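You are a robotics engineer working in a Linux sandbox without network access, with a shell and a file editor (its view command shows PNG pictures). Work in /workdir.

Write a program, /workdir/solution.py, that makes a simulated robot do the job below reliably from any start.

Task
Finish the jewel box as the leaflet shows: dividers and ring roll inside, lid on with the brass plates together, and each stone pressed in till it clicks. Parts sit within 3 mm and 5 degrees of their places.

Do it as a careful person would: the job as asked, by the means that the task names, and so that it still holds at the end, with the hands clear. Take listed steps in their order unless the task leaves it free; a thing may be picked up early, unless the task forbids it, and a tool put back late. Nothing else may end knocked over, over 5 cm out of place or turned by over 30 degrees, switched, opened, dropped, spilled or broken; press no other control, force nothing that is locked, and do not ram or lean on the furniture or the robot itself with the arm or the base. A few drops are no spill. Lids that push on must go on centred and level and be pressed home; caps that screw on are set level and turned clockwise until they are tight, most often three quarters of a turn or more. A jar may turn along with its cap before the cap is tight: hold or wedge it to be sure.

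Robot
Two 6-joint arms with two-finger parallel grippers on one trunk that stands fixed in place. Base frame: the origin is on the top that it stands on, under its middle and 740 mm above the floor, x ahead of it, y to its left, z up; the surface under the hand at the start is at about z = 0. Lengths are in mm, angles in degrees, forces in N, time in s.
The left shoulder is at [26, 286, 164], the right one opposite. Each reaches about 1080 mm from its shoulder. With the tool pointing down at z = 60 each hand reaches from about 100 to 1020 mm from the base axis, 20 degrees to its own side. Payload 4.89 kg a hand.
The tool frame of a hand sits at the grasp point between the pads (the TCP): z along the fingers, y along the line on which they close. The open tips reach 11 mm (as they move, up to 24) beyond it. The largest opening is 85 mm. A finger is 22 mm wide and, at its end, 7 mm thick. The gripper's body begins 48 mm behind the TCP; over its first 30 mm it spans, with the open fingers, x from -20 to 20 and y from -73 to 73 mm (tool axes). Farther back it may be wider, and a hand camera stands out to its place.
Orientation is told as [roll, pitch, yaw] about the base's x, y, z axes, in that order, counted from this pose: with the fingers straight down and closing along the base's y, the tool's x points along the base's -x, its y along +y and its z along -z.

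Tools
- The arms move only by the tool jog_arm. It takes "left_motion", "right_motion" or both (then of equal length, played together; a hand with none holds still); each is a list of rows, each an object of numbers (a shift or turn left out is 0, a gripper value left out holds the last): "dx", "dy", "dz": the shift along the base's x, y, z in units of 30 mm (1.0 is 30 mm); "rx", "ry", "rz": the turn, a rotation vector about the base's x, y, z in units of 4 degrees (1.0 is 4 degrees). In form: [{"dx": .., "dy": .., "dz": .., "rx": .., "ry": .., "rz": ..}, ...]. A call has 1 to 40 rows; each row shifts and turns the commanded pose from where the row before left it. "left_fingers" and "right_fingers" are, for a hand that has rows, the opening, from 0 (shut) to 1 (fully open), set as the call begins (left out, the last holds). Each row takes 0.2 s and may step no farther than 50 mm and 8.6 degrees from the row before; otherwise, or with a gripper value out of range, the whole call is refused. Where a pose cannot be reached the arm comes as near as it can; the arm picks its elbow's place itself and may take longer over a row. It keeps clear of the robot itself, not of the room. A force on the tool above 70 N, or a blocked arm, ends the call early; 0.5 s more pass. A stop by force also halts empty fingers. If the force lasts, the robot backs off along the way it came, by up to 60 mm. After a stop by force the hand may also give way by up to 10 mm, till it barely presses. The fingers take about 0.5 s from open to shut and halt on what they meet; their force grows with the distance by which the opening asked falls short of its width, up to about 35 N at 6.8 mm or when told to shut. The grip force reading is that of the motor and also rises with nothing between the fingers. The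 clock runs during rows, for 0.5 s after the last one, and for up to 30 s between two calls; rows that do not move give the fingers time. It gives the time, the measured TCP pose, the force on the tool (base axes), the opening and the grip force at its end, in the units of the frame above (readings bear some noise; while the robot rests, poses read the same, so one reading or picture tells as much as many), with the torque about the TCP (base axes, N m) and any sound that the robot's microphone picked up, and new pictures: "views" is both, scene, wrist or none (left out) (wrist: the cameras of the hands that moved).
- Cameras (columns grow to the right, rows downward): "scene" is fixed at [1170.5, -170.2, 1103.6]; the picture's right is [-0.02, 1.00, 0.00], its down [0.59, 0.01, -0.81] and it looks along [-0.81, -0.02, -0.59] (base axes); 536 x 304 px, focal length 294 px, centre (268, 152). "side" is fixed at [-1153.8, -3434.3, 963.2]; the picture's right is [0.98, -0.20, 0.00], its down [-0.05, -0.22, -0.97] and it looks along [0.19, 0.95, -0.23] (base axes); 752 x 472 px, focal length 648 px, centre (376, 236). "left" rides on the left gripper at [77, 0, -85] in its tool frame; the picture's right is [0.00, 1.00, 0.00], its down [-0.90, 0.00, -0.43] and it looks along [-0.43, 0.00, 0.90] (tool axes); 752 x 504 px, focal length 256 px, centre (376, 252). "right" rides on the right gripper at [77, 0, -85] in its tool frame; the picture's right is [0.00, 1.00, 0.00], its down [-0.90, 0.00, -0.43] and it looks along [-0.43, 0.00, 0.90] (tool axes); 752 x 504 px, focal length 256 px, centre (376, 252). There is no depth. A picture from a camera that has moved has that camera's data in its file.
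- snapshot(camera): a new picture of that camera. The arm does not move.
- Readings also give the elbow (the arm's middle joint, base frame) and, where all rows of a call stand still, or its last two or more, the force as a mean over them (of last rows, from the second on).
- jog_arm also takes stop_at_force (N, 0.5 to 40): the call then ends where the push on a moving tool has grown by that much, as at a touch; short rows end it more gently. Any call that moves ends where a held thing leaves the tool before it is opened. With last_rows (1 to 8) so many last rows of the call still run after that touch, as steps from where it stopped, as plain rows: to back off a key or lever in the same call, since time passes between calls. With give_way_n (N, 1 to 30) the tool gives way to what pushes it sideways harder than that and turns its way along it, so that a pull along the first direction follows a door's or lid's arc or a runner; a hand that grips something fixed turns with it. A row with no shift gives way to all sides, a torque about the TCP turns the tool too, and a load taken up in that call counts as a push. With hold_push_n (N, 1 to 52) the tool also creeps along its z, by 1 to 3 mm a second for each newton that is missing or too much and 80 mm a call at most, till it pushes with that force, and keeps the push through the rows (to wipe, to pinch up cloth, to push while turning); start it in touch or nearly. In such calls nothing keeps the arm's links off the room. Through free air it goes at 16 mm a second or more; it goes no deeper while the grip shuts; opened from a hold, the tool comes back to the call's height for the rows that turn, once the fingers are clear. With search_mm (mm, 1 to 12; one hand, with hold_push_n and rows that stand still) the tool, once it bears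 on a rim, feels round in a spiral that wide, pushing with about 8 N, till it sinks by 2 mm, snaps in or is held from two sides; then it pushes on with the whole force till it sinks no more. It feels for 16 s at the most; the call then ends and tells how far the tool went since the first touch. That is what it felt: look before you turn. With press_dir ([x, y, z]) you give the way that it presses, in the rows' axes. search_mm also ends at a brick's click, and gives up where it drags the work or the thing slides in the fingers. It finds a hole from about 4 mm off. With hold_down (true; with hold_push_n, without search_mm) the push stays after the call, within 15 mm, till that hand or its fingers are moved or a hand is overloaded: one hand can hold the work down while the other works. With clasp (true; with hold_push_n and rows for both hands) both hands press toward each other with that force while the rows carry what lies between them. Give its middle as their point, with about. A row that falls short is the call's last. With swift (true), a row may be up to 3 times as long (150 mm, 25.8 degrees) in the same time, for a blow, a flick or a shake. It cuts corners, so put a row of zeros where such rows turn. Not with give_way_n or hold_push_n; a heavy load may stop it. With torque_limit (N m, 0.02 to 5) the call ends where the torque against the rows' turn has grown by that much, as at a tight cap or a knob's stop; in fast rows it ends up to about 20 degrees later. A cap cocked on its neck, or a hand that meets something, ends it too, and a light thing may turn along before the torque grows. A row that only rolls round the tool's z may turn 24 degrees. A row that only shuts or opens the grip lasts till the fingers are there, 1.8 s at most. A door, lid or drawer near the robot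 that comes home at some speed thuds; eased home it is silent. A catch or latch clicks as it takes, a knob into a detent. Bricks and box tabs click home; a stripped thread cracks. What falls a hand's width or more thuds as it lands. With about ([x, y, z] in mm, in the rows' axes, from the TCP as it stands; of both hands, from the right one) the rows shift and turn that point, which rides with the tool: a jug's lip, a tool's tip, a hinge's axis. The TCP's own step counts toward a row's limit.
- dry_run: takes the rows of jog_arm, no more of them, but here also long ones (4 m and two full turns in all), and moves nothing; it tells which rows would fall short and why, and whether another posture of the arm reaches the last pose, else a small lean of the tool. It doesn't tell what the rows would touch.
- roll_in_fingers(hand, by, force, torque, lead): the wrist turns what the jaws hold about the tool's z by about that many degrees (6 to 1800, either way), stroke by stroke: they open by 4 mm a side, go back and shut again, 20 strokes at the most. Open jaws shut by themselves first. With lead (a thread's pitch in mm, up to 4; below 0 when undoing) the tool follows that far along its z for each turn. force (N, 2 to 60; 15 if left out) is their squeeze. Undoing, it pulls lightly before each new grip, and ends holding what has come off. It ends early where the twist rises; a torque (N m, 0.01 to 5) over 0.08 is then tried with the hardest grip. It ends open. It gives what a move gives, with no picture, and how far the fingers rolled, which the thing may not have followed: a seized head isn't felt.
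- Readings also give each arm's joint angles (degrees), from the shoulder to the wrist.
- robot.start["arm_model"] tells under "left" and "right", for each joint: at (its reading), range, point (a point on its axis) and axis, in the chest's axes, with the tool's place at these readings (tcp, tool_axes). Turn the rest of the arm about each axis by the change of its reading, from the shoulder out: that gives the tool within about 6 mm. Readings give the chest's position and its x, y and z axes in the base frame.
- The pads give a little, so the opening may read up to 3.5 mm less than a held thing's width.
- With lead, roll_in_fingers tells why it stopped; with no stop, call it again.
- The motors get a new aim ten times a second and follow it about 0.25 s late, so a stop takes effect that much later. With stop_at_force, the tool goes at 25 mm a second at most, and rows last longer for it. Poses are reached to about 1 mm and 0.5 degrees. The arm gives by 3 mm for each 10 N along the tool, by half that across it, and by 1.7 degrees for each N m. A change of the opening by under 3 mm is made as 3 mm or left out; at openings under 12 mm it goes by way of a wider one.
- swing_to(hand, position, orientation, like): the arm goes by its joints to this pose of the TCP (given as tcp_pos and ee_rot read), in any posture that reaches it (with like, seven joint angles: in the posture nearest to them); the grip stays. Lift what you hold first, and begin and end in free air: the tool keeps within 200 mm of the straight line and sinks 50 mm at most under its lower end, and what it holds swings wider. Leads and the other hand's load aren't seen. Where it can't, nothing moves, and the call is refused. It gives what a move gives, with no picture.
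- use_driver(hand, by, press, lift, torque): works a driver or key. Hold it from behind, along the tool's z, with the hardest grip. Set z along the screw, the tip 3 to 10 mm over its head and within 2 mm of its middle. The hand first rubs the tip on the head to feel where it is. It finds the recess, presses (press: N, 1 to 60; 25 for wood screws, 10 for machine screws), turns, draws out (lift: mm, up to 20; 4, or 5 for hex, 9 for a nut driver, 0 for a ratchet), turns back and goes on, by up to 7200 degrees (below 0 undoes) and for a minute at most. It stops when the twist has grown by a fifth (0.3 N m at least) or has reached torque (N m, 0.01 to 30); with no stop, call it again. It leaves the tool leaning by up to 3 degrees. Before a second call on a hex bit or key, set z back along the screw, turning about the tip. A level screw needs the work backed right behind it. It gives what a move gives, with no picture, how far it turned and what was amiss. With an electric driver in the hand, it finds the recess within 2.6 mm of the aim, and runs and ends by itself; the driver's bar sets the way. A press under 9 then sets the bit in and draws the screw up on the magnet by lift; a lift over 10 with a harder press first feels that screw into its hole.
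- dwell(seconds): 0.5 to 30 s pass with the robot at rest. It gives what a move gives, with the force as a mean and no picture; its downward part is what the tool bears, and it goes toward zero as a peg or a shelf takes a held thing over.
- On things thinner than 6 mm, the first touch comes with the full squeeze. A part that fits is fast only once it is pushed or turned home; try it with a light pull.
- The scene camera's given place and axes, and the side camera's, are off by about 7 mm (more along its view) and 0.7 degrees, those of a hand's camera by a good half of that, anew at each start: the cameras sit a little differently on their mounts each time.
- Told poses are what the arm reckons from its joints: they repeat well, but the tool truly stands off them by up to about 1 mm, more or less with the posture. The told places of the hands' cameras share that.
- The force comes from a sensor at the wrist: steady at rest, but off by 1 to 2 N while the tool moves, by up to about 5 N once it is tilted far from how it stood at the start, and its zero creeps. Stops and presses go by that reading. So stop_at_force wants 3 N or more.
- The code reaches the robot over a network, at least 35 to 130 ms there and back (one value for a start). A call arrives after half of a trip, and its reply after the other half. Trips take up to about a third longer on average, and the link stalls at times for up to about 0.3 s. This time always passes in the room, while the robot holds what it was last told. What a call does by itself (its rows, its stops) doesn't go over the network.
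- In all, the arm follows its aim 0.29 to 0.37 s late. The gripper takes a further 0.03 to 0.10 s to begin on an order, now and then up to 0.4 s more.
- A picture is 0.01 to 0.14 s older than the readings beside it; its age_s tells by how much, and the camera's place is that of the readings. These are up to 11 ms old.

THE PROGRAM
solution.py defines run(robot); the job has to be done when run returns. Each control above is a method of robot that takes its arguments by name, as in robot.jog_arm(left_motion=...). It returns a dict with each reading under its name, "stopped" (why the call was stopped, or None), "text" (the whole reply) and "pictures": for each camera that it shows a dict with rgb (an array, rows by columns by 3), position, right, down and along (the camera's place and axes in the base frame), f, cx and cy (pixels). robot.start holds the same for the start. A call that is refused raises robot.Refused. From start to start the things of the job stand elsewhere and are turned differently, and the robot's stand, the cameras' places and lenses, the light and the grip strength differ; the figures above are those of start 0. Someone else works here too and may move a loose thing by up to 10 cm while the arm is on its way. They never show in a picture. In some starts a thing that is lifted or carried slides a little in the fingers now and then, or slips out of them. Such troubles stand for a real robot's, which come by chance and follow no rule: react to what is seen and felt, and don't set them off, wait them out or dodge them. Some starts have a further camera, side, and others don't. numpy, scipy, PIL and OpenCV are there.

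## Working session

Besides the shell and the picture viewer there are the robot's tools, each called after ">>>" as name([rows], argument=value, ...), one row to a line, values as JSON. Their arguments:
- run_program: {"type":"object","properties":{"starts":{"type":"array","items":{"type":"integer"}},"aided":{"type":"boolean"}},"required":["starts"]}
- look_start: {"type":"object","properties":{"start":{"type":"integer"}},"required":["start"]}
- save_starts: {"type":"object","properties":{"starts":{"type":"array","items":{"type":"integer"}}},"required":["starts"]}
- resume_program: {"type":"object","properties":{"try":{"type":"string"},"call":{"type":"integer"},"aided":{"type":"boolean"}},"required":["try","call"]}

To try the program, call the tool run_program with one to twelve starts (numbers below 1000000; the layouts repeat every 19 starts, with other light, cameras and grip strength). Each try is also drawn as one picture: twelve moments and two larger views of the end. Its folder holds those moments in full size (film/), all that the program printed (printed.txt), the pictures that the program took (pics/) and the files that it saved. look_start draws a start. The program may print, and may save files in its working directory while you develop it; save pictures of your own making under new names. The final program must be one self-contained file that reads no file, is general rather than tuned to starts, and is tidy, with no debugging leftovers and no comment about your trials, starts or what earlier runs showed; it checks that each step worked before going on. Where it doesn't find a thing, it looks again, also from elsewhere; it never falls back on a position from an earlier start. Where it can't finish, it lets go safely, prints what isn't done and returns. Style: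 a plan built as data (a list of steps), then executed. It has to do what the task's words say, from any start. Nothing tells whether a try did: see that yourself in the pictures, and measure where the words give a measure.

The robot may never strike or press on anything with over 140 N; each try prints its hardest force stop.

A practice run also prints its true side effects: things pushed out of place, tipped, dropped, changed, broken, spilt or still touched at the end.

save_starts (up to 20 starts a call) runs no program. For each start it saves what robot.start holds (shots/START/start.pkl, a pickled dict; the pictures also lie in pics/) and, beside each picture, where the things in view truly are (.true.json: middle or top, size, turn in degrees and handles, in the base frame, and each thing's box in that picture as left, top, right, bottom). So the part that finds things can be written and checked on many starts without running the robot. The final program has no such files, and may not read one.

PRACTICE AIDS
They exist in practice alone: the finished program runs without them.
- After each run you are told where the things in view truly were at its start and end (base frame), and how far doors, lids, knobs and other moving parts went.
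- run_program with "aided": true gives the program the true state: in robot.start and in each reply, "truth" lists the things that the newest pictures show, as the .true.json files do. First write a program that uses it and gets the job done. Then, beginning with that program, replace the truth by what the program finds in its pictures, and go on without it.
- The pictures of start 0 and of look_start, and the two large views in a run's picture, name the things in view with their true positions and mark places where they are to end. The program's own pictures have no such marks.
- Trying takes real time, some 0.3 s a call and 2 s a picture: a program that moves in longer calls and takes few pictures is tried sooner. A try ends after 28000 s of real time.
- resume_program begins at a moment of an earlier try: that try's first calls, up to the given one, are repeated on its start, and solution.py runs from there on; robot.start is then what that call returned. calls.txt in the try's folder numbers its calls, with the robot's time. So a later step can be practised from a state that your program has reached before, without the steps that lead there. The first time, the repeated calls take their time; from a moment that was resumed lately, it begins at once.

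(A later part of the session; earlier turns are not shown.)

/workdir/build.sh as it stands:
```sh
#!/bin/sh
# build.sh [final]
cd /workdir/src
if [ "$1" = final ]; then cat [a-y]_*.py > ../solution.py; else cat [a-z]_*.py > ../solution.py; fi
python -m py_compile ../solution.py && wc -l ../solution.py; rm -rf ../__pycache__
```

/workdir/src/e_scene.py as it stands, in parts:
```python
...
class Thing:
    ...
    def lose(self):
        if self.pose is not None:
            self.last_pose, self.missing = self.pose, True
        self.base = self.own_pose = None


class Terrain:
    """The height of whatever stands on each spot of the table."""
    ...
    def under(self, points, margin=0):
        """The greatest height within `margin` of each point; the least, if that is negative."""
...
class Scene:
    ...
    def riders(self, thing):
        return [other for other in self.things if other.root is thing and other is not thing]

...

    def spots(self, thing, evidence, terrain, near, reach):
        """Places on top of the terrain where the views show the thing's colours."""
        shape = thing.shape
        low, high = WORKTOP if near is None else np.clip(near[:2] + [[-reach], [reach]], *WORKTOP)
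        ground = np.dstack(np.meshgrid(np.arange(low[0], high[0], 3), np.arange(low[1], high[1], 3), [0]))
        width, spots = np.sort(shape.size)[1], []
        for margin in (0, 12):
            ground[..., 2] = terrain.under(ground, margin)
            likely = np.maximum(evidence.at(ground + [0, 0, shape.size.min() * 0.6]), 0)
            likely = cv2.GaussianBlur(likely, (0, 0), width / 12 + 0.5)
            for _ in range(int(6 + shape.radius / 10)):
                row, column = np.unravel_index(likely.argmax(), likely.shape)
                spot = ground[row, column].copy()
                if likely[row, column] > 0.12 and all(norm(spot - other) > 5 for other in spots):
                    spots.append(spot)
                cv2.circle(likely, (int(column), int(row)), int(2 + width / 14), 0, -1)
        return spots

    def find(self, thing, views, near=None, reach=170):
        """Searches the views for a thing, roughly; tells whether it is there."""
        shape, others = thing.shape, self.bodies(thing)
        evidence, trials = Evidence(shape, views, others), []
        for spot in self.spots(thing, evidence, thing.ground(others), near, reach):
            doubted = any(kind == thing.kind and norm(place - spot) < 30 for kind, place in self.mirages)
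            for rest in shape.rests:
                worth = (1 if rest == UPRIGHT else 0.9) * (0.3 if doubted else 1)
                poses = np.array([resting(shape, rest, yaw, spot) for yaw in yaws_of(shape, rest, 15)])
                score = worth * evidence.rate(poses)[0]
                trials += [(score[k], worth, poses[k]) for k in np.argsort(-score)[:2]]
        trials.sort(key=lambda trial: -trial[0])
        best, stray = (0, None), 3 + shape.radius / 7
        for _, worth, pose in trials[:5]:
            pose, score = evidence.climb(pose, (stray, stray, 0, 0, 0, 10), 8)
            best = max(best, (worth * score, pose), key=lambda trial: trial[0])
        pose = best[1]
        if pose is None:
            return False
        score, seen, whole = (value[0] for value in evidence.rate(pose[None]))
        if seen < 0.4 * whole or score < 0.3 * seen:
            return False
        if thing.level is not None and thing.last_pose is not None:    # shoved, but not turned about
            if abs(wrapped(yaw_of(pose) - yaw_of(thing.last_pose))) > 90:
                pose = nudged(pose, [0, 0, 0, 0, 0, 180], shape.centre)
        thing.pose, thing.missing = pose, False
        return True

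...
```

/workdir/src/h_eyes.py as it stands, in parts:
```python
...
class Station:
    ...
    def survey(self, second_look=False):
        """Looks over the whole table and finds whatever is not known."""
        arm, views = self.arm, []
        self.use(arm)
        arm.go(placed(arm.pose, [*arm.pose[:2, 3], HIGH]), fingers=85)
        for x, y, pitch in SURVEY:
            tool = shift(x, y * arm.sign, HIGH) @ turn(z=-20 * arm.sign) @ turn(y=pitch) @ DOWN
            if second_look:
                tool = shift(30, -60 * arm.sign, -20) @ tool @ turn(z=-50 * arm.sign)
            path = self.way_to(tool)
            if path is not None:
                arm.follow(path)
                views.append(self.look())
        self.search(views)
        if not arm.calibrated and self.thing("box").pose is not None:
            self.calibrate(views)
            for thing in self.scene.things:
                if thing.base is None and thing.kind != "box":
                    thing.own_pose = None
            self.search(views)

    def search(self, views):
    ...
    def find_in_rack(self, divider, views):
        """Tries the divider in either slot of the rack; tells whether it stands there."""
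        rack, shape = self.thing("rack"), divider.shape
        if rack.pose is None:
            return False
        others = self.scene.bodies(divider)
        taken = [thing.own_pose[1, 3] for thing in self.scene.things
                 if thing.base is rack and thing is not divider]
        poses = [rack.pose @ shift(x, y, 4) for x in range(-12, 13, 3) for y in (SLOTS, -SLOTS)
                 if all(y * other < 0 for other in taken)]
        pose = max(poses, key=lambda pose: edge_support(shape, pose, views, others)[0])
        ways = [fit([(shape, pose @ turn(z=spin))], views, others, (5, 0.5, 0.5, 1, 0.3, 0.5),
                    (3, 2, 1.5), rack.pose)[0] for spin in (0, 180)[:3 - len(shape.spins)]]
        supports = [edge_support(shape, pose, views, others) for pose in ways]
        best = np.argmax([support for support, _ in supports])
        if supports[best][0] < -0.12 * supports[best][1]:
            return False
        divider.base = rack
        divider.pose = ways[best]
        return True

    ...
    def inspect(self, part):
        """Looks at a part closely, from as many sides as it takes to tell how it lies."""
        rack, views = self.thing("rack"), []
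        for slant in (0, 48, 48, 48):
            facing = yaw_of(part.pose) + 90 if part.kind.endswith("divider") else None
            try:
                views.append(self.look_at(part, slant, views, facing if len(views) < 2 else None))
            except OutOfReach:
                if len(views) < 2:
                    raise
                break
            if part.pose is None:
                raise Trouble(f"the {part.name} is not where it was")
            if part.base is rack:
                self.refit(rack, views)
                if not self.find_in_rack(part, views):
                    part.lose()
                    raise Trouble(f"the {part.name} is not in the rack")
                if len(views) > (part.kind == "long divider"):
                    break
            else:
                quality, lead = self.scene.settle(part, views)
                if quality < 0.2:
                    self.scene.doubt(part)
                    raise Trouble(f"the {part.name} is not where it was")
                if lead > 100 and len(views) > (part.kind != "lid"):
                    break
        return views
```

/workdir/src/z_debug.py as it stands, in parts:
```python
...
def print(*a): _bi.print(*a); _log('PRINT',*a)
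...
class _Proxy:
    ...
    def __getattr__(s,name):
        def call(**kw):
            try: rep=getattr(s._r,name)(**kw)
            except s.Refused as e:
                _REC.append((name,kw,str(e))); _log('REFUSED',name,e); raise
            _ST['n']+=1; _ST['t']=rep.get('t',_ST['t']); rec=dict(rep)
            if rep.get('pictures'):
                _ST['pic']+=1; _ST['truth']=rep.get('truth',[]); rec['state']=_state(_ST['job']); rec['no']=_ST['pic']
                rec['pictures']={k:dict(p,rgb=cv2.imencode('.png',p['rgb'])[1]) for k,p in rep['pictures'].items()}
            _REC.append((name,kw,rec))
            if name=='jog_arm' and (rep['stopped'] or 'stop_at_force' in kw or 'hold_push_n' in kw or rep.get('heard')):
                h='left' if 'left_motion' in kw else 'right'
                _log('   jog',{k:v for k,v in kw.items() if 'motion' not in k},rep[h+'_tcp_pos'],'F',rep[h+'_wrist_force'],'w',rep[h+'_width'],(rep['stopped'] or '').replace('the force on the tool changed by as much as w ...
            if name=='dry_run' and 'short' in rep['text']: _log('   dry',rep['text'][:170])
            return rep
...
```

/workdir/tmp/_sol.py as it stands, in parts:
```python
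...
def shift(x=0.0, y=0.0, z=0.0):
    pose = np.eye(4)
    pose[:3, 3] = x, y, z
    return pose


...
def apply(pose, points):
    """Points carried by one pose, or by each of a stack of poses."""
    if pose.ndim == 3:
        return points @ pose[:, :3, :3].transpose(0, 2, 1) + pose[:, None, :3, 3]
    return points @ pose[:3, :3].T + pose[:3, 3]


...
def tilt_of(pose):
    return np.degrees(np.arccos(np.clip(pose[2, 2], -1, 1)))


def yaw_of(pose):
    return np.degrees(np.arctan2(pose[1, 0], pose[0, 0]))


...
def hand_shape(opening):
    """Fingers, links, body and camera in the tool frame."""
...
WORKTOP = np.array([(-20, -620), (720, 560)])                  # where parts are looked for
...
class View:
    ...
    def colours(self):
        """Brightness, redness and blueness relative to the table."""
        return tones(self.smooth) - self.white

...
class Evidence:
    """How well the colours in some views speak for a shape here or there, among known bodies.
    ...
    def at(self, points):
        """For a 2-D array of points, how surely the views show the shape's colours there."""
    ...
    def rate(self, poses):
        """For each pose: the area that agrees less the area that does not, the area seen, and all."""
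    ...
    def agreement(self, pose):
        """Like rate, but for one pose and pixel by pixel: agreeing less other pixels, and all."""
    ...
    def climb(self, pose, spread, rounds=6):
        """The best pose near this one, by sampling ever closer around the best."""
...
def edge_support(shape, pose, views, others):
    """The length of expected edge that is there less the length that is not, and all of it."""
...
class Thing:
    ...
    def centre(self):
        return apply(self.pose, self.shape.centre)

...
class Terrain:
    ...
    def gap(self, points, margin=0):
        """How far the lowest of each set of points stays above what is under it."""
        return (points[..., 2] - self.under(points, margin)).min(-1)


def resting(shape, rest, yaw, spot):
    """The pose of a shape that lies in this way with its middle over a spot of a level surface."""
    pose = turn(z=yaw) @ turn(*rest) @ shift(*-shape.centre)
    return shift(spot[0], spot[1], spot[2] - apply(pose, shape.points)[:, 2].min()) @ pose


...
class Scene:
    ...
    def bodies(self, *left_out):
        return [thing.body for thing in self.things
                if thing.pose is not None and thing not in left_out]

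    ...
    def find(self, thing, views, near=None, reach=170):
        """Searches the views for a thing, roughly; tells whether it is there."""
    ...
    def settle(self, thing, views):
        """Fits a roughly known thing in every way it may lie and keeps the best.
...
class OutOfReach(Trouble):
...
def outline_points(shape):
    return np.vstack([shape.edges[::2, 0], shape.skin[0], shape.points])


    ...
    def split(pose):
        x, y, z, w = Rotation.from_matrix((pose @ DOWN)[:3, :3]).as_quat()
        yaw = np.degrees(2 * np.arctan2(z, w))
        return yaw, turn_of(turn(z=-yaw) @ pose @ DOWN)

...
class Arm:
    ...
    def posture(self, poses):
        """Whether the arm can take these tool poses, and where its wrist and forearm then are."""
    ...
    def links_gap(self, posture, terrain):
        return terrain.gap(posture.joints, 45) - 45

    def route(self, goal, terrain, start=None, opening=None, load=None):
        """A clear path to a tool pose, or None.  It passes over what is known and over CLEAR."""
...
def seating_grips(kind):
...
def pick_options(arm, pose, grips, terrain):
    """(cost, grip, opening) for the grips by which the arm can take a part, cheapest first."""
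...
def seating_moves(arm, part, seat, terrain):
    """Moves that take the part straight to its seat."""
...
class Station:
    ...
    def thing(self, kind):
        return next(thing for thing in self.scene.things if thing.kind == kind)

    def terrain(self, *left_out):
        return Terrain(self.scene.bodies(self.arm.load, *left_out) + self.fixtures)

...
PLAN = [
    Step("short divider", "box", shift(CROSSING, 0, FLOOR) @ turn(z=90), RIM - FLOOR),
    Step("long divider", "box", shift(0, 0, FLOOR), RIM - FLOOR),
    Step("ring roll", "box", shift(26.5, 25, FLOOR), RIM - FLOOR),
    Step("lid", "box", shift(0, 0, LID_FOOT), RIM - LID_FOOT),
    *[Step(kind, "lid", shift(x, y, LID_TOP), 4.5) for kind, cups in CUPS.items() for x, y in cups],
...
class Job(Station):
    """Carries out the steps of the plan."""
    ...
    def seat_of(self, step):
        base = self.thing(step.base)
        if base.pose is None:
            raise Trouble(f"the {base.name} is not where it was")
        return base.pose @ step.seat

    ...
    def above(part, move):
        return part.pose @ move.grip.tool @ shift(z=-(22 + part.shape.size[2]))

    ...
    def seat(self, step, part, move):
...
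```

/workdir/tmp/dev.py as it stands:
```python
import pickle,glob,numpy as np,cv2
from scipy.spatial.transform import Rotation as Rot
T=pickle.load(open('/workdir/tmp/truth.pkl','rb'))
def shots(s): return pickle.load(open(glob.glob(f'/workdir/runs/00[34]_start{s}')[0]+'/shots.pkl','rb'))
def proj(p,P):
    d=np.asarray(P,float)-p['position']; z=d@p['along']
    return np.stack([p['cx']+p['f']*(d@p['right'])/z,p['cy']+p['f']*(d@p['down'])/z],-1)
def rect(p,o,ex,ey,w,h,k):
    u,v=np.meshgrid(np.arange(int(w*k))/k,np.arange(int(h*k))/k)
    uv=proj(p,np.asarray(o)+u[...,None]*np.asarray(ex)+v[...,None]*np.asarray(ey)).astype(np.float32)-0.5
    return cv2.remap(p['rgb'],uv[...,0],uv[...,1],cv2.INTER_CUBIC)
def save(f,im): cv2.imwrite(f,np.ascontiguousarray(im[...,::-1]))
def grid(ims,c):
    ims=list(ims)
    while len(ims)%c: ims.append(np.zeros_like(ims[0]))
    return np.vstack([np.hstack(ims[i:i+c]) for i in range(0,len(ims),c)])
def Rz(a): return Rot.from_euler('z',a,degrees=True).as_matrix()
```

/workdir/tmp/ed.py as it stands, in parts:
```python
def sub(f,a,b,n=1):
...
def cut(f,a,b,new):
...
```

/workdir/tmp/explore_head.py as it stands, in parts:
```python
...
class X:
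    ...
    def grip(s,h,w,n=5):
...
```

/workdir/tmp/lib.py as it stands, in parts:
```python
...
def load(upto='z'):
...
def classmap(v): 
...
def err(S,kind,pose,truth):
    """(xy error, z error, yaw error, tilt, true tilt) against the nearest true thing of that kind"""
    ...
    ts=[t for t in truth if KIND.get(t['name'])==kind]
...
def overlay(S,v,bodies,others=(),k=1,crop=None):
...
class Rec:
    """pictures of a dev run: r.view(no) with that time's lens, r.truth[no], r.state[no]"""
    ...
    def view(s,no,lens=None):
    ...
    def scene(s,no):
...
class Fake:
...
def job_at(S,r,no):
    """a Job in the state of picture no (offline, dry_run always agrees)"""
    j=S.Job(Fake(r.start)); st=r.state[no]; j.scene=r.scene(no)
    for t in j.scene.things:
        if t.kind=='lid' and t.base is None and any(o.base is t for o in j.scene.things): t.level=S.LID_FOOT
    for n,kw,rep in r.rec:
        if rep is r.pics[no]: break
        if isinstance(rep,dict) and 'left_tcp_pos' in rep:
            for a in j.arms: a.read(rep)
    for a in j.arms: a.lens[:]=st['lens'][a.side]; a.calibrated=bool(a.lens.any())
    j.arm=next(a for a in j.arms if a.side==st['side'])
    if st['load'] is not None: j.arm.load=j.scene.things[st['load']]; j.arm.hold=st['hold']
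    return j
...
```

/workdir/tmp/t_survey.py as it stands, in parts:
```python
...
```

View /workdir/runs/023_start0/film.png

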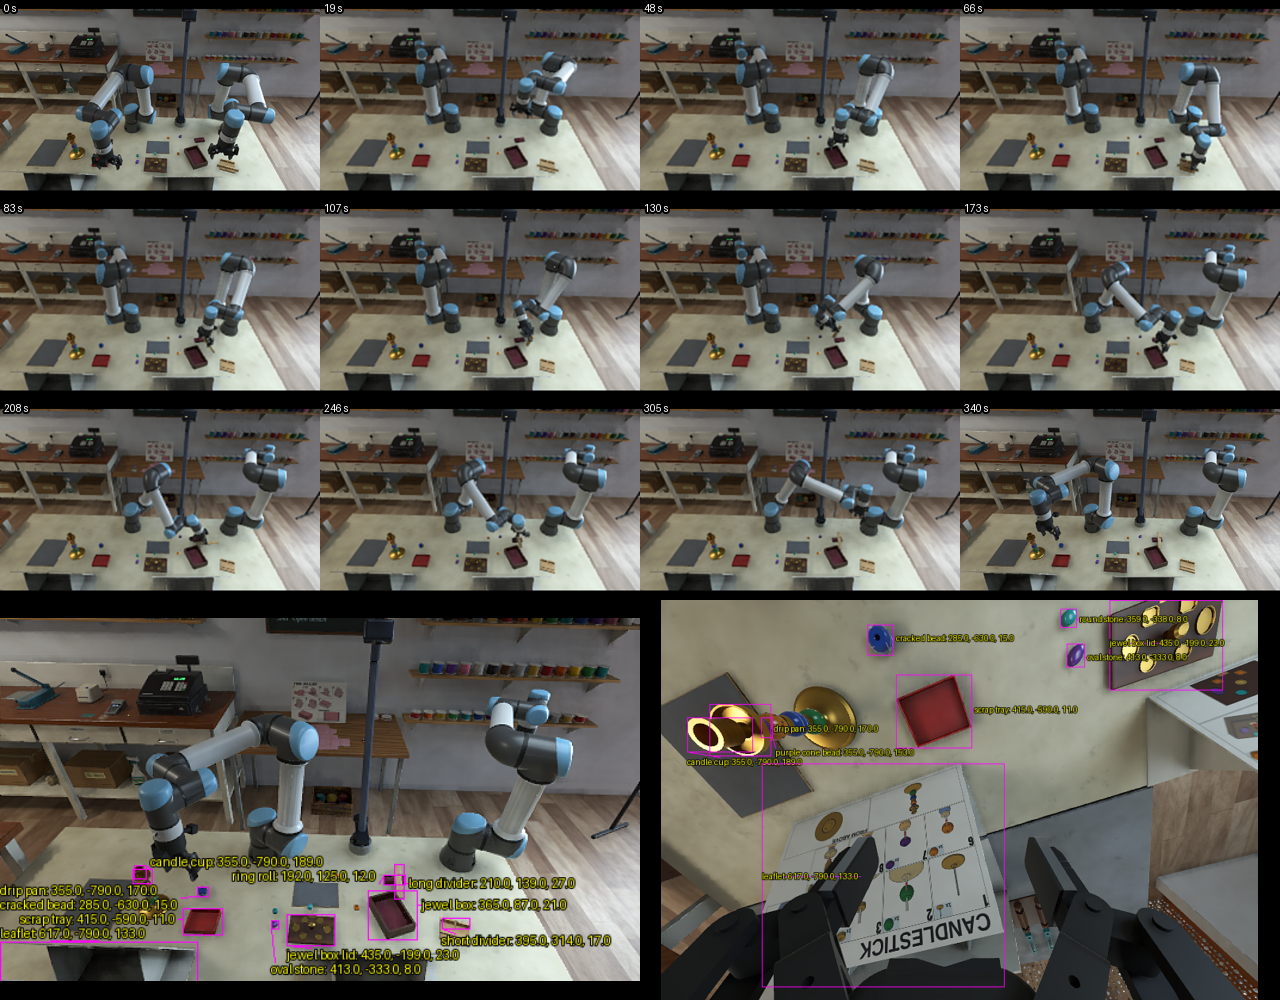

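```bash
cd /workdir/tmp; head -22 ../runs/022_start0/log.txt | cut -c1-200; echo; head -22 ../runs/023_start16/log.txt | cut -c1-200; ./../build.sh; diff sol_020.py ../solution.py | head -220
```

```text
[15 p4 t19] settle box v4 [  0.8 590.9] [362.6, 86.8, 21.0] y-160.0 T0.0 ERR [-2.4, -0.2, -0.0] y-0.0 trueT0
[15 p4 t19] settle lid v4 [   0.6  1506.44] [430.0, -199.9, 23.0] y-91.7 T0.0 ERR [-5.0, -0.9, 0.0] y0.3 trueT0
[15 p4 t19] settle board v4 [0.66  inf] [268.9, -190.9, 3.0] y89.9 T0.0 ERR [-4.1, -0.9, 0.0] y-0.1 trueT0
[15 p4 t19] settle rack v4 [0.88  inf] [418.5, 311.1, 6.0] y75.3 T0.0 ERR [-0.5, 4.1, 0.0] y1.3 trueT0
[15 p4 t19] find_in_rack long divider v4 True [443.1, 301.4, 16.6] y75.4 T0.2 ERR [-0.9, 1.4, -0.4] y-178.6 trueT0
[15 p4 t19] find_in_rack short divider v4 True [392.6, 314.6, 16.5] y75.3 T0.2 ERR [-1.4, 0.6, -0.5] y1.3 trueT0
[27 p8 t41] settle box v8 [   0.8  1745.46] [364.9, 87.6, 21.0] y-159.8 T0.0 ERR [-0.1, 0.6, -0.0] y0.2 trueT0
[27 p8 t41] calibrate left [ 2.72  4.12  6.04  0.24 -0.1  -0.18] [364.9, 87.6, 21.0] y-159.8 T0.0 ERR [-0.1, 0.6, -0.0] y0.2 trueT0
[27 p8 t41] settle lid v4 [   0.6  1571.17] [434.5, -199.2, 23.0] y-91.6 T0.0 ERR [-0.5, -0.2, -0.0] y0.4 trueT0
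[27 p8 t41] settle board v4 [0.64  inf] [273.9, -188.3, 3.0] y89.9 T0.0 ERR [0.9, 1.7, -0.0] y-0.1 trueT0
[27 p8 t41] settle rack v4 [0.79  inf] [419.6, 307.5, 6.0] y74.4 T0.0 ERR [0.6, 0.5, 0.0] y0.4 trueT0
[30 p9 t50] refit rack 0.65 [419.0, 307.3, 6.0] y74.4 T0.0 ERR [0.0, 0.3, -0.0] y0.4 trueT0
[30 p9 t50] find_in_rack short divider v1 True [394.3, 314.1, 16.5] y74.3 T1.0 ERR [0.3, 0.1, -0.5] y0.3 trueT0
[32 p9 t50] choose_move short divider left cost 6 final True open 24 tooltilt 1
[34 p10 t54] refit short divider 0.8 [394.3, 314.1, 16.5] y74.4 T1.0 ERR [0.3, 0.1, -0.5] y0.4 trueT0
[36 p10 t59]    jog {'stop_at_force': 8} [394.7, 314.1, 39.8] F [-0.2, 0.2, 0.1] w 23.7   
[40 p10 t68] SABOTAGE short divider [ 4.  3. 63.] [ 0.  0. -2.]
[41 p10 t70] PRINT short divider: dropped on purpose
[44 p11 t72] find short divider v1 True [383.0, 117.1, 20.5] y109.6 T0.0 ERR [-1.0, 3.1, -20.5] y-1.4 trueT29
[47 p12 t76] settle short divider v1 [  0.52 509.23] [383.5, 115.6, 57.7] y109.7 T145.0 ERR [-0.5, 1.6, 16.7] y-1.3 trueT29
[50 p13 t79] settle short divider v2 [  0.55 379.63] [383.8, 113.5, 41.2] y110.5 T151.3 ERR [-0.2, -0.5, 0.2] y-0.5 trueT29
[52 p13 t79] choose_move short divider left cost 367 final False open 24 tooltilt 31

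[15 p4 t19] settle box v4 [  0.7  138.63] [242.7, 59.7, 21.0] y-92.2 T0.0 ERR [-4.3, -5.3, -0.0] y0.8 trueT0
[15 p4 t19] find lid v4 False None
[15 p4 t19] find bead v4 False None
[15 p4 t19] settle board v4 [0.63  inf] [222.0, -241.7, 3.0] y91.0 T0.0
[15 p4 t19] settle rack v4 [0.88  inf] [380.9, 167.0, 6.0] y99.0 T0.0 ERR [-4.1, 2.0, 0.0] y0.0 trueT0
[15 p4 t19] find_in_rack long divider v4 True [405.9, 171.2, 16.4] y-80.9 T0.4 ERR [-5.1, 2.2, -0.6] y0.1 trueT0
[15 p4 t19] find_in_rack short divider v4 True [355.3, 162.6, 16.5] y99.0 T0.0 ERR [-3.7, 1.6, -0.5] y-0.0 trueT0
[27 p8 t40] settle box v8 [  0.67 699.01] [247.5, 65.4, 21.0] y-92.5 T0.0 ERR [0.5, 0.4, 0.0] y0.5 trueT0
[27 p8 t40] calibrate left [-1.59 -1.32  5.25 -0.2   0.28  0.66] [247.5, 65.4, 21.0] y-92.5 T0.0 ERR [0.5, 0.4, 0.0] y0.5 trueT0
[27 p8 t40] find lid v4 False None
[27 p8 t40] find bead v4 False None
[27 p8 t40] settle board v4 [0.62  inf] [224.6, -237.8, 3.0] y89.8 T0.0 ERR [1.6, 2.2, 0.0] y-0.2 trueT0
[27 p8 t40] settle rack v4 [0.72  inf] [385.4, 165.8, 6.0] y98.6 T0.0 ERR [0.4, 0.8, 0.0] y-0.4 trueT0
[30 p9 t49] refit rack 0.73 [385.6, 165.9, 6.0] y98.7 T0.0 ERR [0.6, 0.9, -0.0] y-0.3 trueT0
[30 p9 t49] find_in_rack short divider v1 True [360.0, 161.8, 16.5] y98.7 T0.1 ERR [1.0, 0.8, -0.5] y-0.3 trueT0
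[32 p9 t49] choose_move short divider left cost 232 final False open 24 tooltilt 0
[34 p10 t52] refit short divider 0.8 [359.9, 161.9, 16.5] y98.8 T0.1 ERR [0.9, 0.9, -0.5] y-0.2 trueT0
[36 p10 t57]    jog {'stop_at_force': 8} [357.6, 176.7, 39.2] F [0.1, -0.3, 0.2] w 24.0   
[42 p10 t69]    jog {'stop_at_force': 4} [347.4, 343.0, 34.6] F [-0.1, 0.1, 0.9] w 6.0 stopped in row 18 (left hand): TOUCH  
[44 p10 t72] set_down tooltilt 0
[47 p11 t75] settle short divider v1 [ 0.88 86.63] [355.3, 330.1, 12.5] y120.0 T0.0 ERR [0.3, 0.1, -0.5] y-0.0 trueT0
[50 p12 t78] settle short divider v2 [  0.87 385.45] [355.4, 330.2, 12.5] y120.1 T0.0 ERR [0.4, 0.2, -0.5] y0.1 trueT0
2017 ../solution.py
348a349
> SHADE = -1.38      # the box's lining is mostly darker than this
452a454,458
>     def colours(self):
>         """Brightness, redness and blueness relative to the table."""
>         return tones(self.smooth) - self.white
> 
>     @cached_property
458c464
<         cell = np.rint((tones(self.smooth) - self.white - GRID_LOW) / GRID_STEP).astype(int)
---
>         cell = np.rint((self.colours - GRID_LOW) / GRID_STEP).astype(int)
520a527,529
>                 if STUFFS[stuff] == "velvet":       # the box's lining lies in the shade, the roll less so
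>                     lighter = np.clip((view.colours[..., 0] - SHADE) / 0.15, -1, 1)
>                     gains[stuff] = np.where(behind == stuff, np.minimum(gain, lighter), gains[stuff])
711a721
>         self.taken_from = []                          # the poses in which it has been picked up
1221c1231
< def shifting_grips(shape, pose, goal):
---
> def shifting_grips(shape, pose, goal, terrain):
1226c1236,1240
<     for closing in closings + [turn(x=90), turn(x=-90)] * int(shape.radius > 40):
---
>     steepest, least, offsets = 61, 0.25, (0, 1.5, -1.5, 3, -3, 6, -6)
>     if shape.radius > 40:
>         closings += [turn(x=90), turn(x=-90)]
>         steepest, least, offsets = 76, 0.08, (0, 6, -6, 15, -15, 25, -25, 33, -33)
>     for closing in closings:
1229c1243
<         if width > 81 or (abs(ups @ closing[:3, 1]) > (0.5, 0.1)).any():
---
>         if width > 81 or (abs(ups @ closing[:3, 1]) > (0.75, 0.1)).any():
1231a1246,1248
>         tips = np.array(list(product((-11, 11), span(width / 2 + 9), [0])))
>         hand = outline_points(hand_shape(round(min(width + 8, 85))))
>         fingers = hand[hand[:, 2] > -20] - [0, 0, tip_reach(width)]
1234,1235c1251,1253
<             tilts = np.degrees(np.arccos(np.clip(-ups @ frame[:3, 2], -1, 1)))
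<             if tilts.max() > (76 if shape.radius > 40 else 61):
---
>             downs = -ups @ frame[:3, 2]
>             tilts = np.degrees(np.arccos(np.clip(downs, -1, 1)))
>             if tilts.max() > steepest:
1237,1240c1255,1260
<             pads, best = [apply(inv(frame), face) for face in faces], (0, None)
<             for offset in (0, 1.5, -1.5, 3, -3, 6, -6) + (25, -25) * int(shape.radius > 40):
<                 tips = np.array(list(product((offset - 11, offset + 11), span(width / 2 + 9), [0])))
<                 depth = min(12, *((apply(frame, tips) @ ups.T).min(0) - lowest) / np.cos(np.radians(tilts)))
---
>             pads, best = [apply(inv(frame), face) for face in faces], (least, None)
>             for offset in offsets:
>                 heights = (apply(frame @ shift(offset), tips) @ ups.T).min(0) - lowest
>                 depths = min(12, *heights / downs) - np.arange(0, 24, 1.5)
>                 trials = apply(pose @ frame @ shift(offset), fingers + np.outer(depths, [0, 0, 1])[:, None])
>                 depth = max(depths[terrain.gap(trials, 1) > 0.3], default=-np.inf)
1242c1262
<                 covered = min(1, covered * max(1, np.ptp(pads[0][:, 0]) / 22)) - abs(offset) / 150
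---
>                 covered = min(1, covered * max(1, np.ptp(pads[0][:, 0]) / 22)) - abs(offset) / 200
1245c1265
<             if best[0] > 0.25:
---
>             if best[1] is not None:
1334c1354,1355
<     grips = seating_grips("lid") if part.kind == "lid" else shifting_grips(part.shape, part.pose, goals[0])
---
>     grips = (seating_grips("lid") if part.kind == "lid" else
>              shifting_grips(part.shape, part.pose, goals[0], terrain))
1357a1379,1380
> NEXT_PLACE = Shape([block((170, 800), (-740, -620), (0, 270), "black"),     # someone else's work
>                     block((460, 800), (-620, -480), (0, 270), "black")])
1368c1391,1392
<         self.fixtures = [(MAST, shift())] + [(ARM_FOOT, shift(*arm.base)) for arm in self.arms]
---
>         self.fixtures = [(MAST, shift()), (NEXT_PLACE, shift()),
>                          *[(ARM_FOOT, shift(*arm.base)) for arm in self.arms]]
1679a1704
>         part.taken_from.append(part.pose)
1701c1726
<         """Sets the held part down on a bare spot, as nearly upright as the grip allows."""
---
>         """Sets the held part down on a bare spot: upright if the grip allows, else facing a new way."""
1703a1729,1734
> 
>         def cost(option):
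>             pose = option[1] @ arm.hold
>             repeats = sum(alike(pose, earlier, np.inf, 80) for earlier in part.taken_from)
>             return option[0] + 100 * repeats * (tilt_of(pose) > 45)
> 
1707c1738
<             tools += [tool for _, tool in sorted(options, key=lambda option: option[0])[:12]]
---
>             tools += [tool for _, tool in sorted(options, key=cost)[:12]]
1952a1984
> _OVER={'short divider':15,'long divider':15,'ring roll':15,'lid':25,'oval':15,'round':15,'square':15}; _RNG=[None]; _DONE=set()
1954a1987,1994
>     p=s.arm.load
>     if _OVER and step.kind not in _DONE and step.kind in _OVER:
>         _DONE.add(step.kind); g=_RNG[0]=_RNG[0] or np.random.default_rng(int(abs(s.thing('box').pose[0,3]*7+s.thing('box').pose[1,3]))//20)
>         goals=[]
>         for _ in range(8):
>             d=g.normal(size=2)*_OVER[step.kind]; t=tool_at(max(step.entry+18,45)+g.uniform(0,15)); goals.append(placed(turn(z=g.normal()*_OVER[step.kind]*.8)@t,t[:3,3]+[*d,0]))
>         t=s.travel(*goals); _log('SABOTAGE',p.kind,(t-tool_at(0))[:3,3].round(),turn_of(t@inv(tool_at(0))).round())
>         s.arm.release(s.arm.opening+30); p.lose(); raise Trouble('dropped on purpose')
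1956c1996
<         h,tw=_DROP[step.kind].pop(0); p=s.arm.load; sp=free_spots(p,s.arms,s.terrain())[0]
---
>         h,tw=_DROP[step.kind].pop(0); sp=free_spots(p,s.arms,s.terrain())[0]
```

```bash
cd /workdir/tmp; cat > t_y.py <<'EOF'
from lib import *
S=load()
r=Rec(S,(23,3)); j=job_at(S,r,13); part=j.thing('short divider'); step=S.PLAN[0]
ter=j.terrain(part); seat=j.seat_of(step)
print('tilt',S.tilt_of(part.pose), seat.round(1))
print('picks',len(S.pick_options(j.arm,part.pose,S.seating_grips(part.kind),ter)))
ms=S.seating_moves(j.arm,part,seat,ter); print('seating',len(ms))
for m in sorted(ms,key=lambda m:m.cost)[:5]:
    put=m.goal@m.grip.tool
    way=j.arm.route(j.above(part,m),ter,opening=m.opening)
    print(round(m.cost), way is not None, None if way is None else j.arm.route(S.shift(z=50)@put,ter,way[-1],m.grip.width) is not None)
g=S.seating_grips(part.kind)[0]; t=seat@g.tool
pts=S.apply(t,S.outline_points(S.hand_shape(14)))
print([ter.gap(pts,m).round(1) for m in (0,1,4,9)], t[:3,3].round(1))
p=j.arm.posture(t[None]); print(p.fine,p.radius,p.spin,j.arm.links_gap(p,ter))
for th in j.scene.things: print(th.kind, None if th.pose is None else th.centre.round())
EOF
OMP_NUM_THREADS=1 python t_y.py; ls -la --time-style=full-iso ../src
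```

```text
tilt 6.043125424446678e-05 [[-1.000e+00  1.000e-01  0.000e+00  1.970e+02]
 [-1.000e-01 -1.000e+00  0.000e+00  1.541e+02]
 [ 0.000e+00  0.000e+00  1.000e+00  8.000e+00]
 [ 0.000e+00  0.000e+00  0.000e+00  1.000e+00]]
picks 18
seating 0
[np.float64(-12.0), np.float64(-12.0), np.float64(-12.0), np.float64(-12.0)] [197.  154.1  44.5]
[ True] [299.15301952] [-140.45744772] [123.2621193]
box [196. 176.  21.]
leaflet [581. -32. 132.]
lid [ 421. -261.   23.]
tray None
bead None
board [ 274. -292.    3.]
rack [349.  33.   6.]
long divider [374.  26.  17.]
short divider [370. 195.  13.]
ring roll [204. 169.  19.]
oval [339. -79.   8.]
oval [122. -87.   8.]
round [ 280. -436.    8.]
round [ 151. -222.    8.]
square [450. -55.   7.]
square [ 358. -143.    7.]
total 128
drwxr-xr-x 2 agent agent  4096 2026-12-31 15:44:41.724723040 +0000 .
drwxr-xr-x 8 agent agent  4096 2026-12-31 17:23:51.556011967 +0000 ..
-rw-r--r-- 1 agent agent  8547 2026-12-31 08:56:00.420402134 +0000 a_geometry.py
-rw-r--r-- 1 agent agent  4887 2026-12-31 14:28:57.729386494 +0000 b_things.py
-rw-r--r-- 1 agent agent  8973 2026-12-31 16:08:17.504762133 +0000 c_views.py
-rw-r--r-- 1 agent agent 10902 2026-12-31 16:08:17.504685953 +0000 d_fit.py
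-rw-r--r-- 1 agent agent 11388 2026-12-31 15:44:16.193610922 +0000 e_scene.py
-rw-r--r-- 1 agent agent 12798 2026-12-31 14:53:38.721600100 +0000 f_arm.py
-rw-r--r-- 1 agent agent  9723 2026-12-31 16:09:43.074559323 +0000 g_grips.py
-rw-r--r-- 1 agent agent 11795 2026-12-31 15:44:16.193231922 +0000 h_eyes.py
-rw-r--r-- 1 agent agent 14485 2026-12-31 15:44:16.193953642 +0000 i_job.py
-rw-r--r-- 1 agent agent  6226 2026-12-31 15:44:41.724723040 +0000 z_debug.py
```

```bash
cd /workdir/tmp
cat > t_y.py <<'EOF'
from lib import *
S=load()
r=Rec(S,(23,0)); n=0
for name,kw,rep in r.rec:
    if isinstance(rep,str): continue
    n+=1
    if 62<=n<=68 or 126<=n<=128:
        h='left' if 'left_motion' in kw else 'right'
        rows=kw.get(h+'_motion',[])
        tot=np.sum([[x.get(k,0) for k in ('dx','dy','dz')] for x in rows],0)*30 if rows else None
        print(n,name,len(rows),None if tot is None else tot.round(1),rep.get(h+'_tcp_pos'),rep.get(h+'_ee_rot'),rep.get(h+'_wrist_force'),rep.get('stopped'),'|',rep['text'][:260].replace('\n',' ') if name=='dry_run' or n in(64,127) else '')
EOF
OMP_NUM_THREADS=1 python t_y.py; ls ../runs | grep -E "^0(1[5-9]|2)" | tr '\n' ' '; cat ed.py
```

```text
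62 jog_arm 3 [ 0.  0. 18.] [285.1, 221.1, 45.7] [0.2, 45.0, 29.9] [2.9, -0.8, 0.5] None | 
63 dry_run 17 [-33.3 -18.7  43. ] None None None None | every row is in reach
64 jog_arm 21 [-33.3 -18.7  43. ] [253.2, 202.8, 97.1] [0.1, -46.3, 30.0] [-0.3, 5.7, 25.0] None | t: 106.5 left_tcp_pos: [253.2, 202.8, 97.1] left_ee_rot: [0.1, -46.3, 30.0] left_wrist_force: [-0.3, 5.7, 25.0] left_moment: [0.28, -0.52, -0.27] left_width: 6.1 left_gripper_force: 33.8 left_joint angles: [56.4, -4.7, 0.0, 151.9, 150.9, 136.1, 84.8] left_elbo
65 jog_arm 5 [ 0.  0. 40.] [251.5, 203.2, 128.4] [0.2, -45.0, 29.9] [-1.5, 1.0, -2.5] None | 
66 dry_run 24 [-106.7  -68.2  -39.7] None None None None | every row is in reach
67 jog_arm 9 [-106.7  -68.2  -39.7] [145.7, 134.2, 96.6] [-0.6, -45.9, 0.2] [0.6, 3.3, 24.4] None | 
68 jog_arm 5 [ 0.  0. 40.] [144.5, 134.4, 128.8] [0.0, -45.0, -0.2] [-1.8, 1.5, -2.9] None | 
126 dry_run 19 [55.8 30.4 41.8] None None None None | every row is in reach
127 jog_arm 29 [55.8 30.4 41.8] [292.2, 209.7, 96.0] [-0.6, 61.0, -0.7] [1.5, -4.8, 20.8] None | t: 215.0 left_tcp_pos: [-284.8, 708.9, 340.0] left_ee_rot: [0.0, -0.2, 140.0] left_wrist_force: [-0.4, 0.2, -0.3] left_moment: [-0.04, -0.05, -0.01] left_width: 16.0 left_gripper_force: 0.1 left_joint angles: [-157.4, -8.6, 0.0, 99.0, 90.6, 90.0, -17.4] left_e
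128 jog_arm 5 [ 0.  0. 40.] [290.8, 209.5, 129.0] [-0.6, 60.0, -0.5] [1.3, -1.6, -1.7] None | 
015_start1 015_start12 015_start13 015_start4 015_start8 015_start9 016_start10 016_start11 016_start2 016_start3 016_start5 016_start6 016_start7 017_start0 017_start13 017_start14 017_start15 017_start16 017_start17 017_start18 018_start11 018_start14 018_start15 019_start14 020_start100 020_start101 020_start102 020_start103 020_start104 020_start105 020_start109 021_start0 021_start16 021_start3 022_start0 022_start3 022_start6 022_start7 023_start0 023_start16 023_start3 def sub(f,a,b,n=1):
    f='/workdir/src/'+f; s=open(f).read(); assert s.count(a)>=1,(f,a); open(f,'w').write(s.replace(a,b) if n==0 else s.replace(a,b,n))
def cut(f,a,b,new):
    f='/workdir/src/'+f; s=open(f).read(); i=s.index(a); j=s.index(b,i) if b else len(s); open(f,'w').write(s[:i]+new+s[j:])
```

```bash
cd /workdir/tmp; cat > e12.py <<'EOF'
from ed import *
cut('e_scene.py','    def spots(self','        width, spots =','''    def casing(self, thing):
        """The terrain of box and lid, in or on which only a dropped part can lie."""
        return Terrain([other.body for other in self.things
                        if other.kind in ("box", "lid") and other is not thing and other.pose is not None])

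    def spots(self, thing, evidence, terrain, near, reach):
        """Places on top of the terrain where the views show the thing's colours."""
        shape = thing.shape
        low, high = WORKTOP if near is None else np.clip(near[:2] + [[-reach], [reach]], *WORKTOP)
        ground = np.dstack(np.meshgrid(np.arange(low[0], high[0], 3), np.arange(low[1], high[1], 3), [0]))
        possible = True if thing.taken_from else self.casing(thing).under(ground) == 0
''')
sub('e_scene.py','''likely = np.maximum(evidence.at(ground + [0, 0, shape.size.min() * 0.6]), 0)''','''likely = np.maximum(evidence.at(ground + [0, 0, shape.size.min() * 0.6]), 0) * possible''')
sub('e_scene.py','''        evidence, trials = Evidence(shape, views, others), []
        for spot in''','''        evidence, casing, trials = Evidence(shape, views, others), self.casing(thing), []
        for spot in''')
sub('e_scene.py','''for kind, place in self.mirages)
''','''for kind, place in self.mirages)
            doubted |= thing.kind == "ring roll" and casing.under(spot) > 0     # it looks like the lining
''')
sub('h_eyes.py','''            for thing in self.scene.things:
                if thing.base is None and thing.kind != "box":
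                    thing.own_pose = None
''','''            for thing in self.scene.things:
                if thing.base in (None, self.thing("rack")) and thing.kind != "box":
                    thing.base = thing.own_pose = None
''')
sub('h_eyes.py','''        pose = max(poses, key=lambda pose: edge_support(shape, pose, views, others)[0])
''','''        evidence = Evidence(shape, views, others)
        pose = max(poses, key=lambda pose: 3 * edge_support(shape, pose, views, others)[0] +
                   evidence.agreement(pose)[0])
''')
sub('h_eyes.py','''                if not self.find_in_rack(part, views):
                    part.lose()
                    raise''','''                dividers = self.scene.riders(rack)
                for divider in dividers:
                    divider.lose()
                for divider in dividers:
                    self.find_in_rack(divider, views)
                if part.pose is None:
                    raise''')
EOF
python e12.py
cat > t_survey.py <<'EOF'
"""redo the first survey of recorded aided runs: raw lens and calibrated lens"""
from lib import *
import os
S=load()
runs=sorted(os.path.basename(d) for d in glob.glob('/workdir/runs/0*_start*') if os.path.exists(d+'/rec.pkl') and os.path.basename(d)[:3]>='015')
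if len(sys.argv)>2: runs=runs[int(sys.argv[1])::int(sys.argv[2])]
for name in runs:
    r=Rec(S,(int(name[:3]),int(name.split('start')[1])))
    truth={}
    for n in range(1,5):
        for t in r.truth[n]: truth.setdefault((t['name'],tuple(np.round(np.array(t['centre'])/8))),t)
    if not truth: continue
    out=[]
    for lens in (np.zeros(6),r.state[9]['lens']['left'].copy()):
        j=S.Job(Fake(r.start)); vs=[r.view(n,lens) for n in range(1,5)]; j.search(vs); bad=[]
        for th in j.scene.things:
            if th.pose is None:
                if th.kind not in('tray','bead'): bad.append(th.kind+':none')
                continue
            e=err(S,th.kind,th.pose,list(truth.values()))
            if e is not None and e[0]>(15 if th.kind!='leaflet' else 60) and th.kind not in S.CUPS: bad.append(f'{th.kind}:{e[0]:.0f}')
            if th.kind not in('box','lid') and j.scene.casing(th).under(th.centre)>0: bad.append(th.kind+':INBOX')
        out.append(bad)
    print(name,*out,flush=True)
EOF
export OMP_NUM_THREADS=1; (timeout 560 python t_survey.py 0 2 > s0.txt 2>&1 &) ; timeout 560 python t_survey.py 1 2 > s1.txt 2>&1; sleep 5; sort s0.txt s1.txt
```

```text
015_start1 [] []
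015_start12 [] []
015_start13 [] []
015_start4 [] []
015_start8 [] []
015_start9 [] []
016_start10 [] []
016_start11 [] []
016_start2 [] []
016_start3 [] []
016_start5 [] []
016_start6 [] []
016_start7 ['square:none'] ['square:none']
017_start0 [] []
017_start13 [] []
017_start14 [] []
017_start15 [] []
017_start16 [] []
017_start17 [] []
017_start18 [] []
018_start11 [] []
018_start14 [] []
018_start15 [] []
019_start14 [] []
021_start0 [] []
021_start16 [] []
021_start3 [] []
022_start0 [] []
022_start3 [] []
022_start6 [] []
022_start7 [] []
023_start0 [] []
023_start16 ['lid:none'] ['lid:none']
023_start3 [] []
```

```bash
cd /workdir/tmp; cat > t_y.py <<'EOF'
from lib import *
S=load()
ims=[]
for run in ((23,16),(21,16),(17,16)):
    r=Rec(S,run); lens=r.state[9]['lens']['left'].copy()
    j=S.Job(Fake(r.start)); vs=[r.view(n,lens) for n in range(1,5)]; j.search(vs); lid=j.thing('lid')
    true=[p for n in range(1,5) for p in r.true(n,'lid')][0]
    known=[t.body for t in j.scene.things[:2] if t.pose is not None]
    ev=S.Evidence(lid.shape,vs,known); print(run,[round(float(v[0]),4) for v in ev.rate(true[None])], j.thing('leaflet').centre.round(), round(S.yaw_of(j.thing('leaflet').pose)), [t['centre'] for t in r.truth[2] if t['name']=='leaflet'])
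    if run!=(17,16): ims+= [overlay(S,vs[1],[(lid.shape,true)]+known[1:]),classmap(vs[1])]
save('/workdir/tmp/o1.png',grid(ims,2)) if 0 else cv2.imwrite('/workdir/tmp/o1.png',np.vstack([np.hstack(ims[:2]),np.hstack(ims[2:])])[...,::-1])
EOF
OMP_NUM_THREADS=1 python t_y.py
```

```text
(23, 16) [0.0014, 0.0029, 0.0008] [545. -87. 132.] -88 [[565.0, -91.0, 133.0]]
(21, 16) [0.0014, 0.0029, 0.0008] [544. -87. 132.] -88 [[565.0, -91.0, 133.0]]
(17, 16) [0.0014, 0.0029, 0.0008] [545. -88. 132.] -88 [[565.0, -91.0, 133.0]]
```

View /workdir/tmp/o1.png

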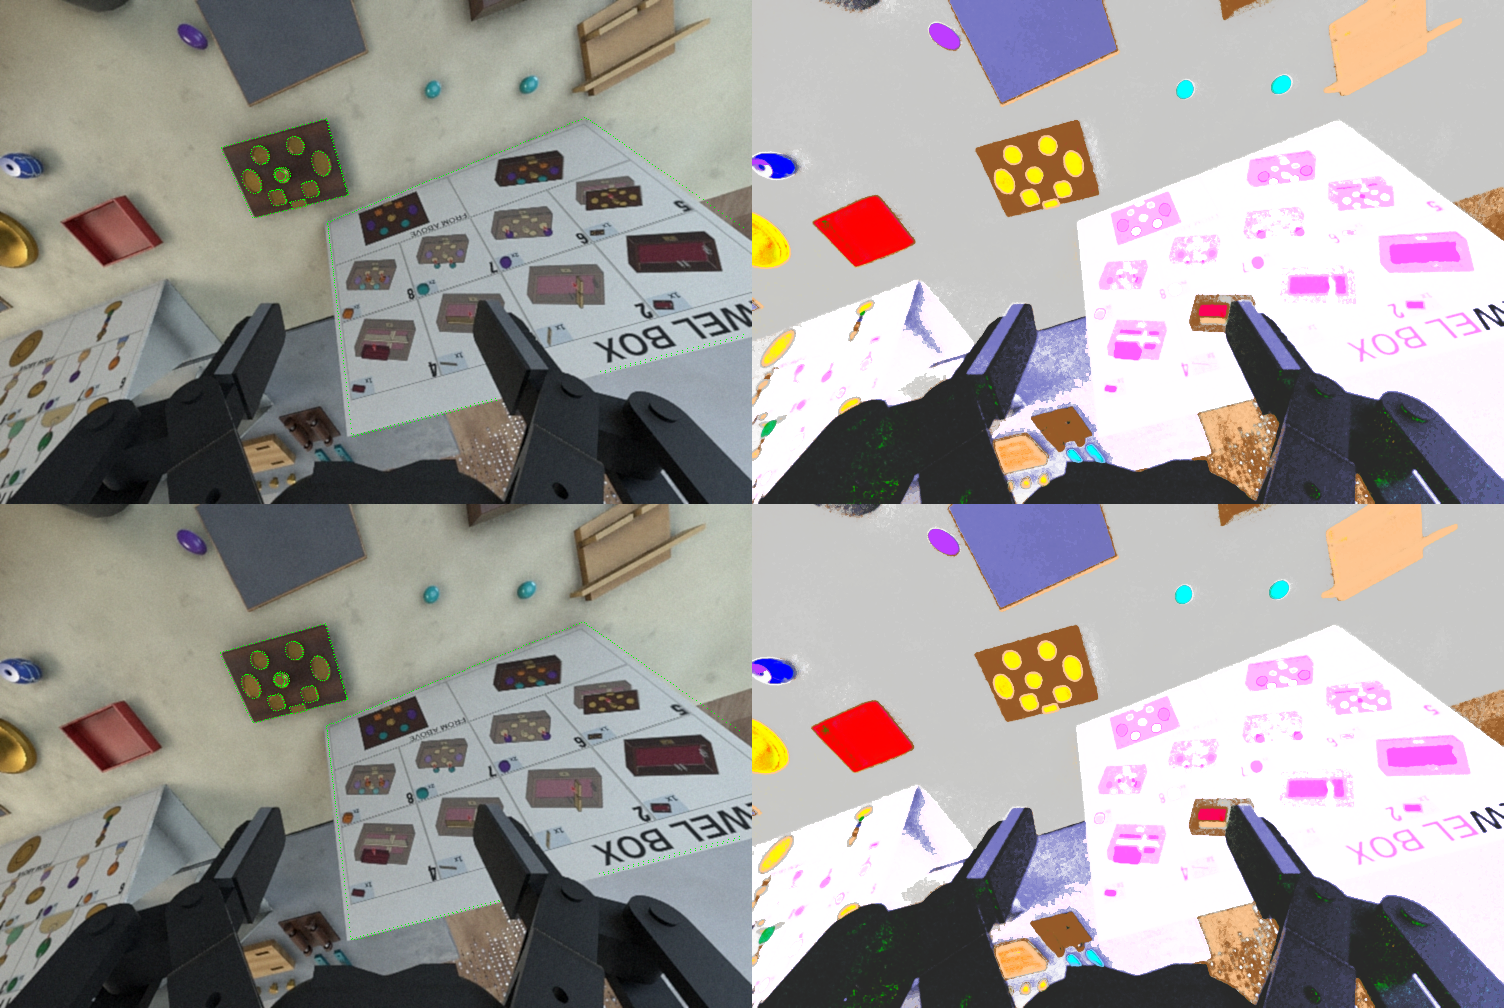

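```bash
cd /workdir/tmp; cat > t_y.py <<'EOF'
from lib import *
S=load()
for run in ((23,16),(21,16)):
    r=Rec(S,run); lens=r.state[9]['lens']['left'].copy()
    j=S.Job(Fake(r.start)); vs=[r.view(n,lens) for n in range(1,5)]; sc=j.scene
    sc.find(j.thing('box'),vs); sc.settle(j.thing('box'),vs); sc.find(j.thing('leaflet'),vs,j.thing('box').centre,520)
    lid=j.thing('lid'); others=sc.bodies(lid); ev=S.Evidence(lid.shape,vs,others); tr=[]
    for spot in sc.spots(lid,ev,lid.ground(others),None,170):
        poses=np.array([S.resting(lid.shape,S.UPRIGHT,y,spot) for y in range(0,360,15)]); s,a,w=ev.rate(poses); k=s.argmax()
        tr.append((round(s[k]*1e4,1),round(a[k]*1e4,1),round(w[k]*1e4,1),spot.tolist(),k*15))
    print(run)
    for t in sorted(tr,reverse=True)[:6]:
        p,s=ev.climb(S.resting(lid.shape,S.UPRIGHT,t[4],t[3]),(17,17,0,0,0,10),8)
        print('  ',t,'->',S.apply(p,lid.shape.centre).round(),round(S.yaw_of(p)),[round(v[0]*1e4,1) for v in ev.rate(p[None])])
EOF
OMP_NUM_THREADS=1 python t_y.py | sed 's/np.float64//g; s/np.int64//g'
```

```text
(23, 16)
   ((0.1), (7.4), (2.6), [718, 559, 0], (270)) -> [729. 564.  23.] -100 [(0.4), (7.1), (2.5)]
   ((-0.1), (7.6), (2.8), [718, 505, 0], (90)) -> [733. 501.  23.] 86 [(0.2), (7.0), (2.7)]
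   ((-0.2), (7.5), (2.9), [715, 478, 0], (90)) -> [733. 501.  23.] 86 [(0.2), (7.0), (2.7)]
   ((-0.4), (7.8), (2.7), [715, 532, 0], (270)) -> [740. 567.  23.] -100 [(0.4), (6.8), (2.4)]
   ((-1.2), (7.9), (2.7), [691, 556, 0], (120)) -> [716. 576.  23.] 109 [(0.2), (7.0), (2.4)]
   ((-1.7), (28.6), (7.7), [373, -329, 0], (90)) -> [ 381. -317.   23.] 83 [(15.1), (28.7), (7.9)]
(21, 16)
   ((3.7), (29.2), (7.9), [373, -323, 0], (75)) -> [ 381. -317.   23.] 83 [(15.1), (28.8), (7.9)]
   ((0.2), (7.4), (2.6), [718, 559, 0], (270)) -> [733. 569.  23.] -99 [(0.4), (6.9), (2.4)]
   ((-0.2), (7.6), (2.8), [718, 505, 0], (90)) -> [724. 492.  23.] 88 [(0.2), (7.2), (2.8)]
   ((-0.2), (7.5), (2.9), [715, 478, 0], (90)) -> [719. 492.  23.] 89 [(0.2), (7.5), (2.8)]
   ((-0.3), (7.7), (2.7), [715, 532, 0], (270)) -> [725. 570.  23.] -98 [(0.5), (7.1), (2.4)]
   ((-1.2), (7.9), (2.7), [691, 556, 0], (120)) -> [714. 577.  23.] 104 [(0.3), (7.0), (2.4)]
```

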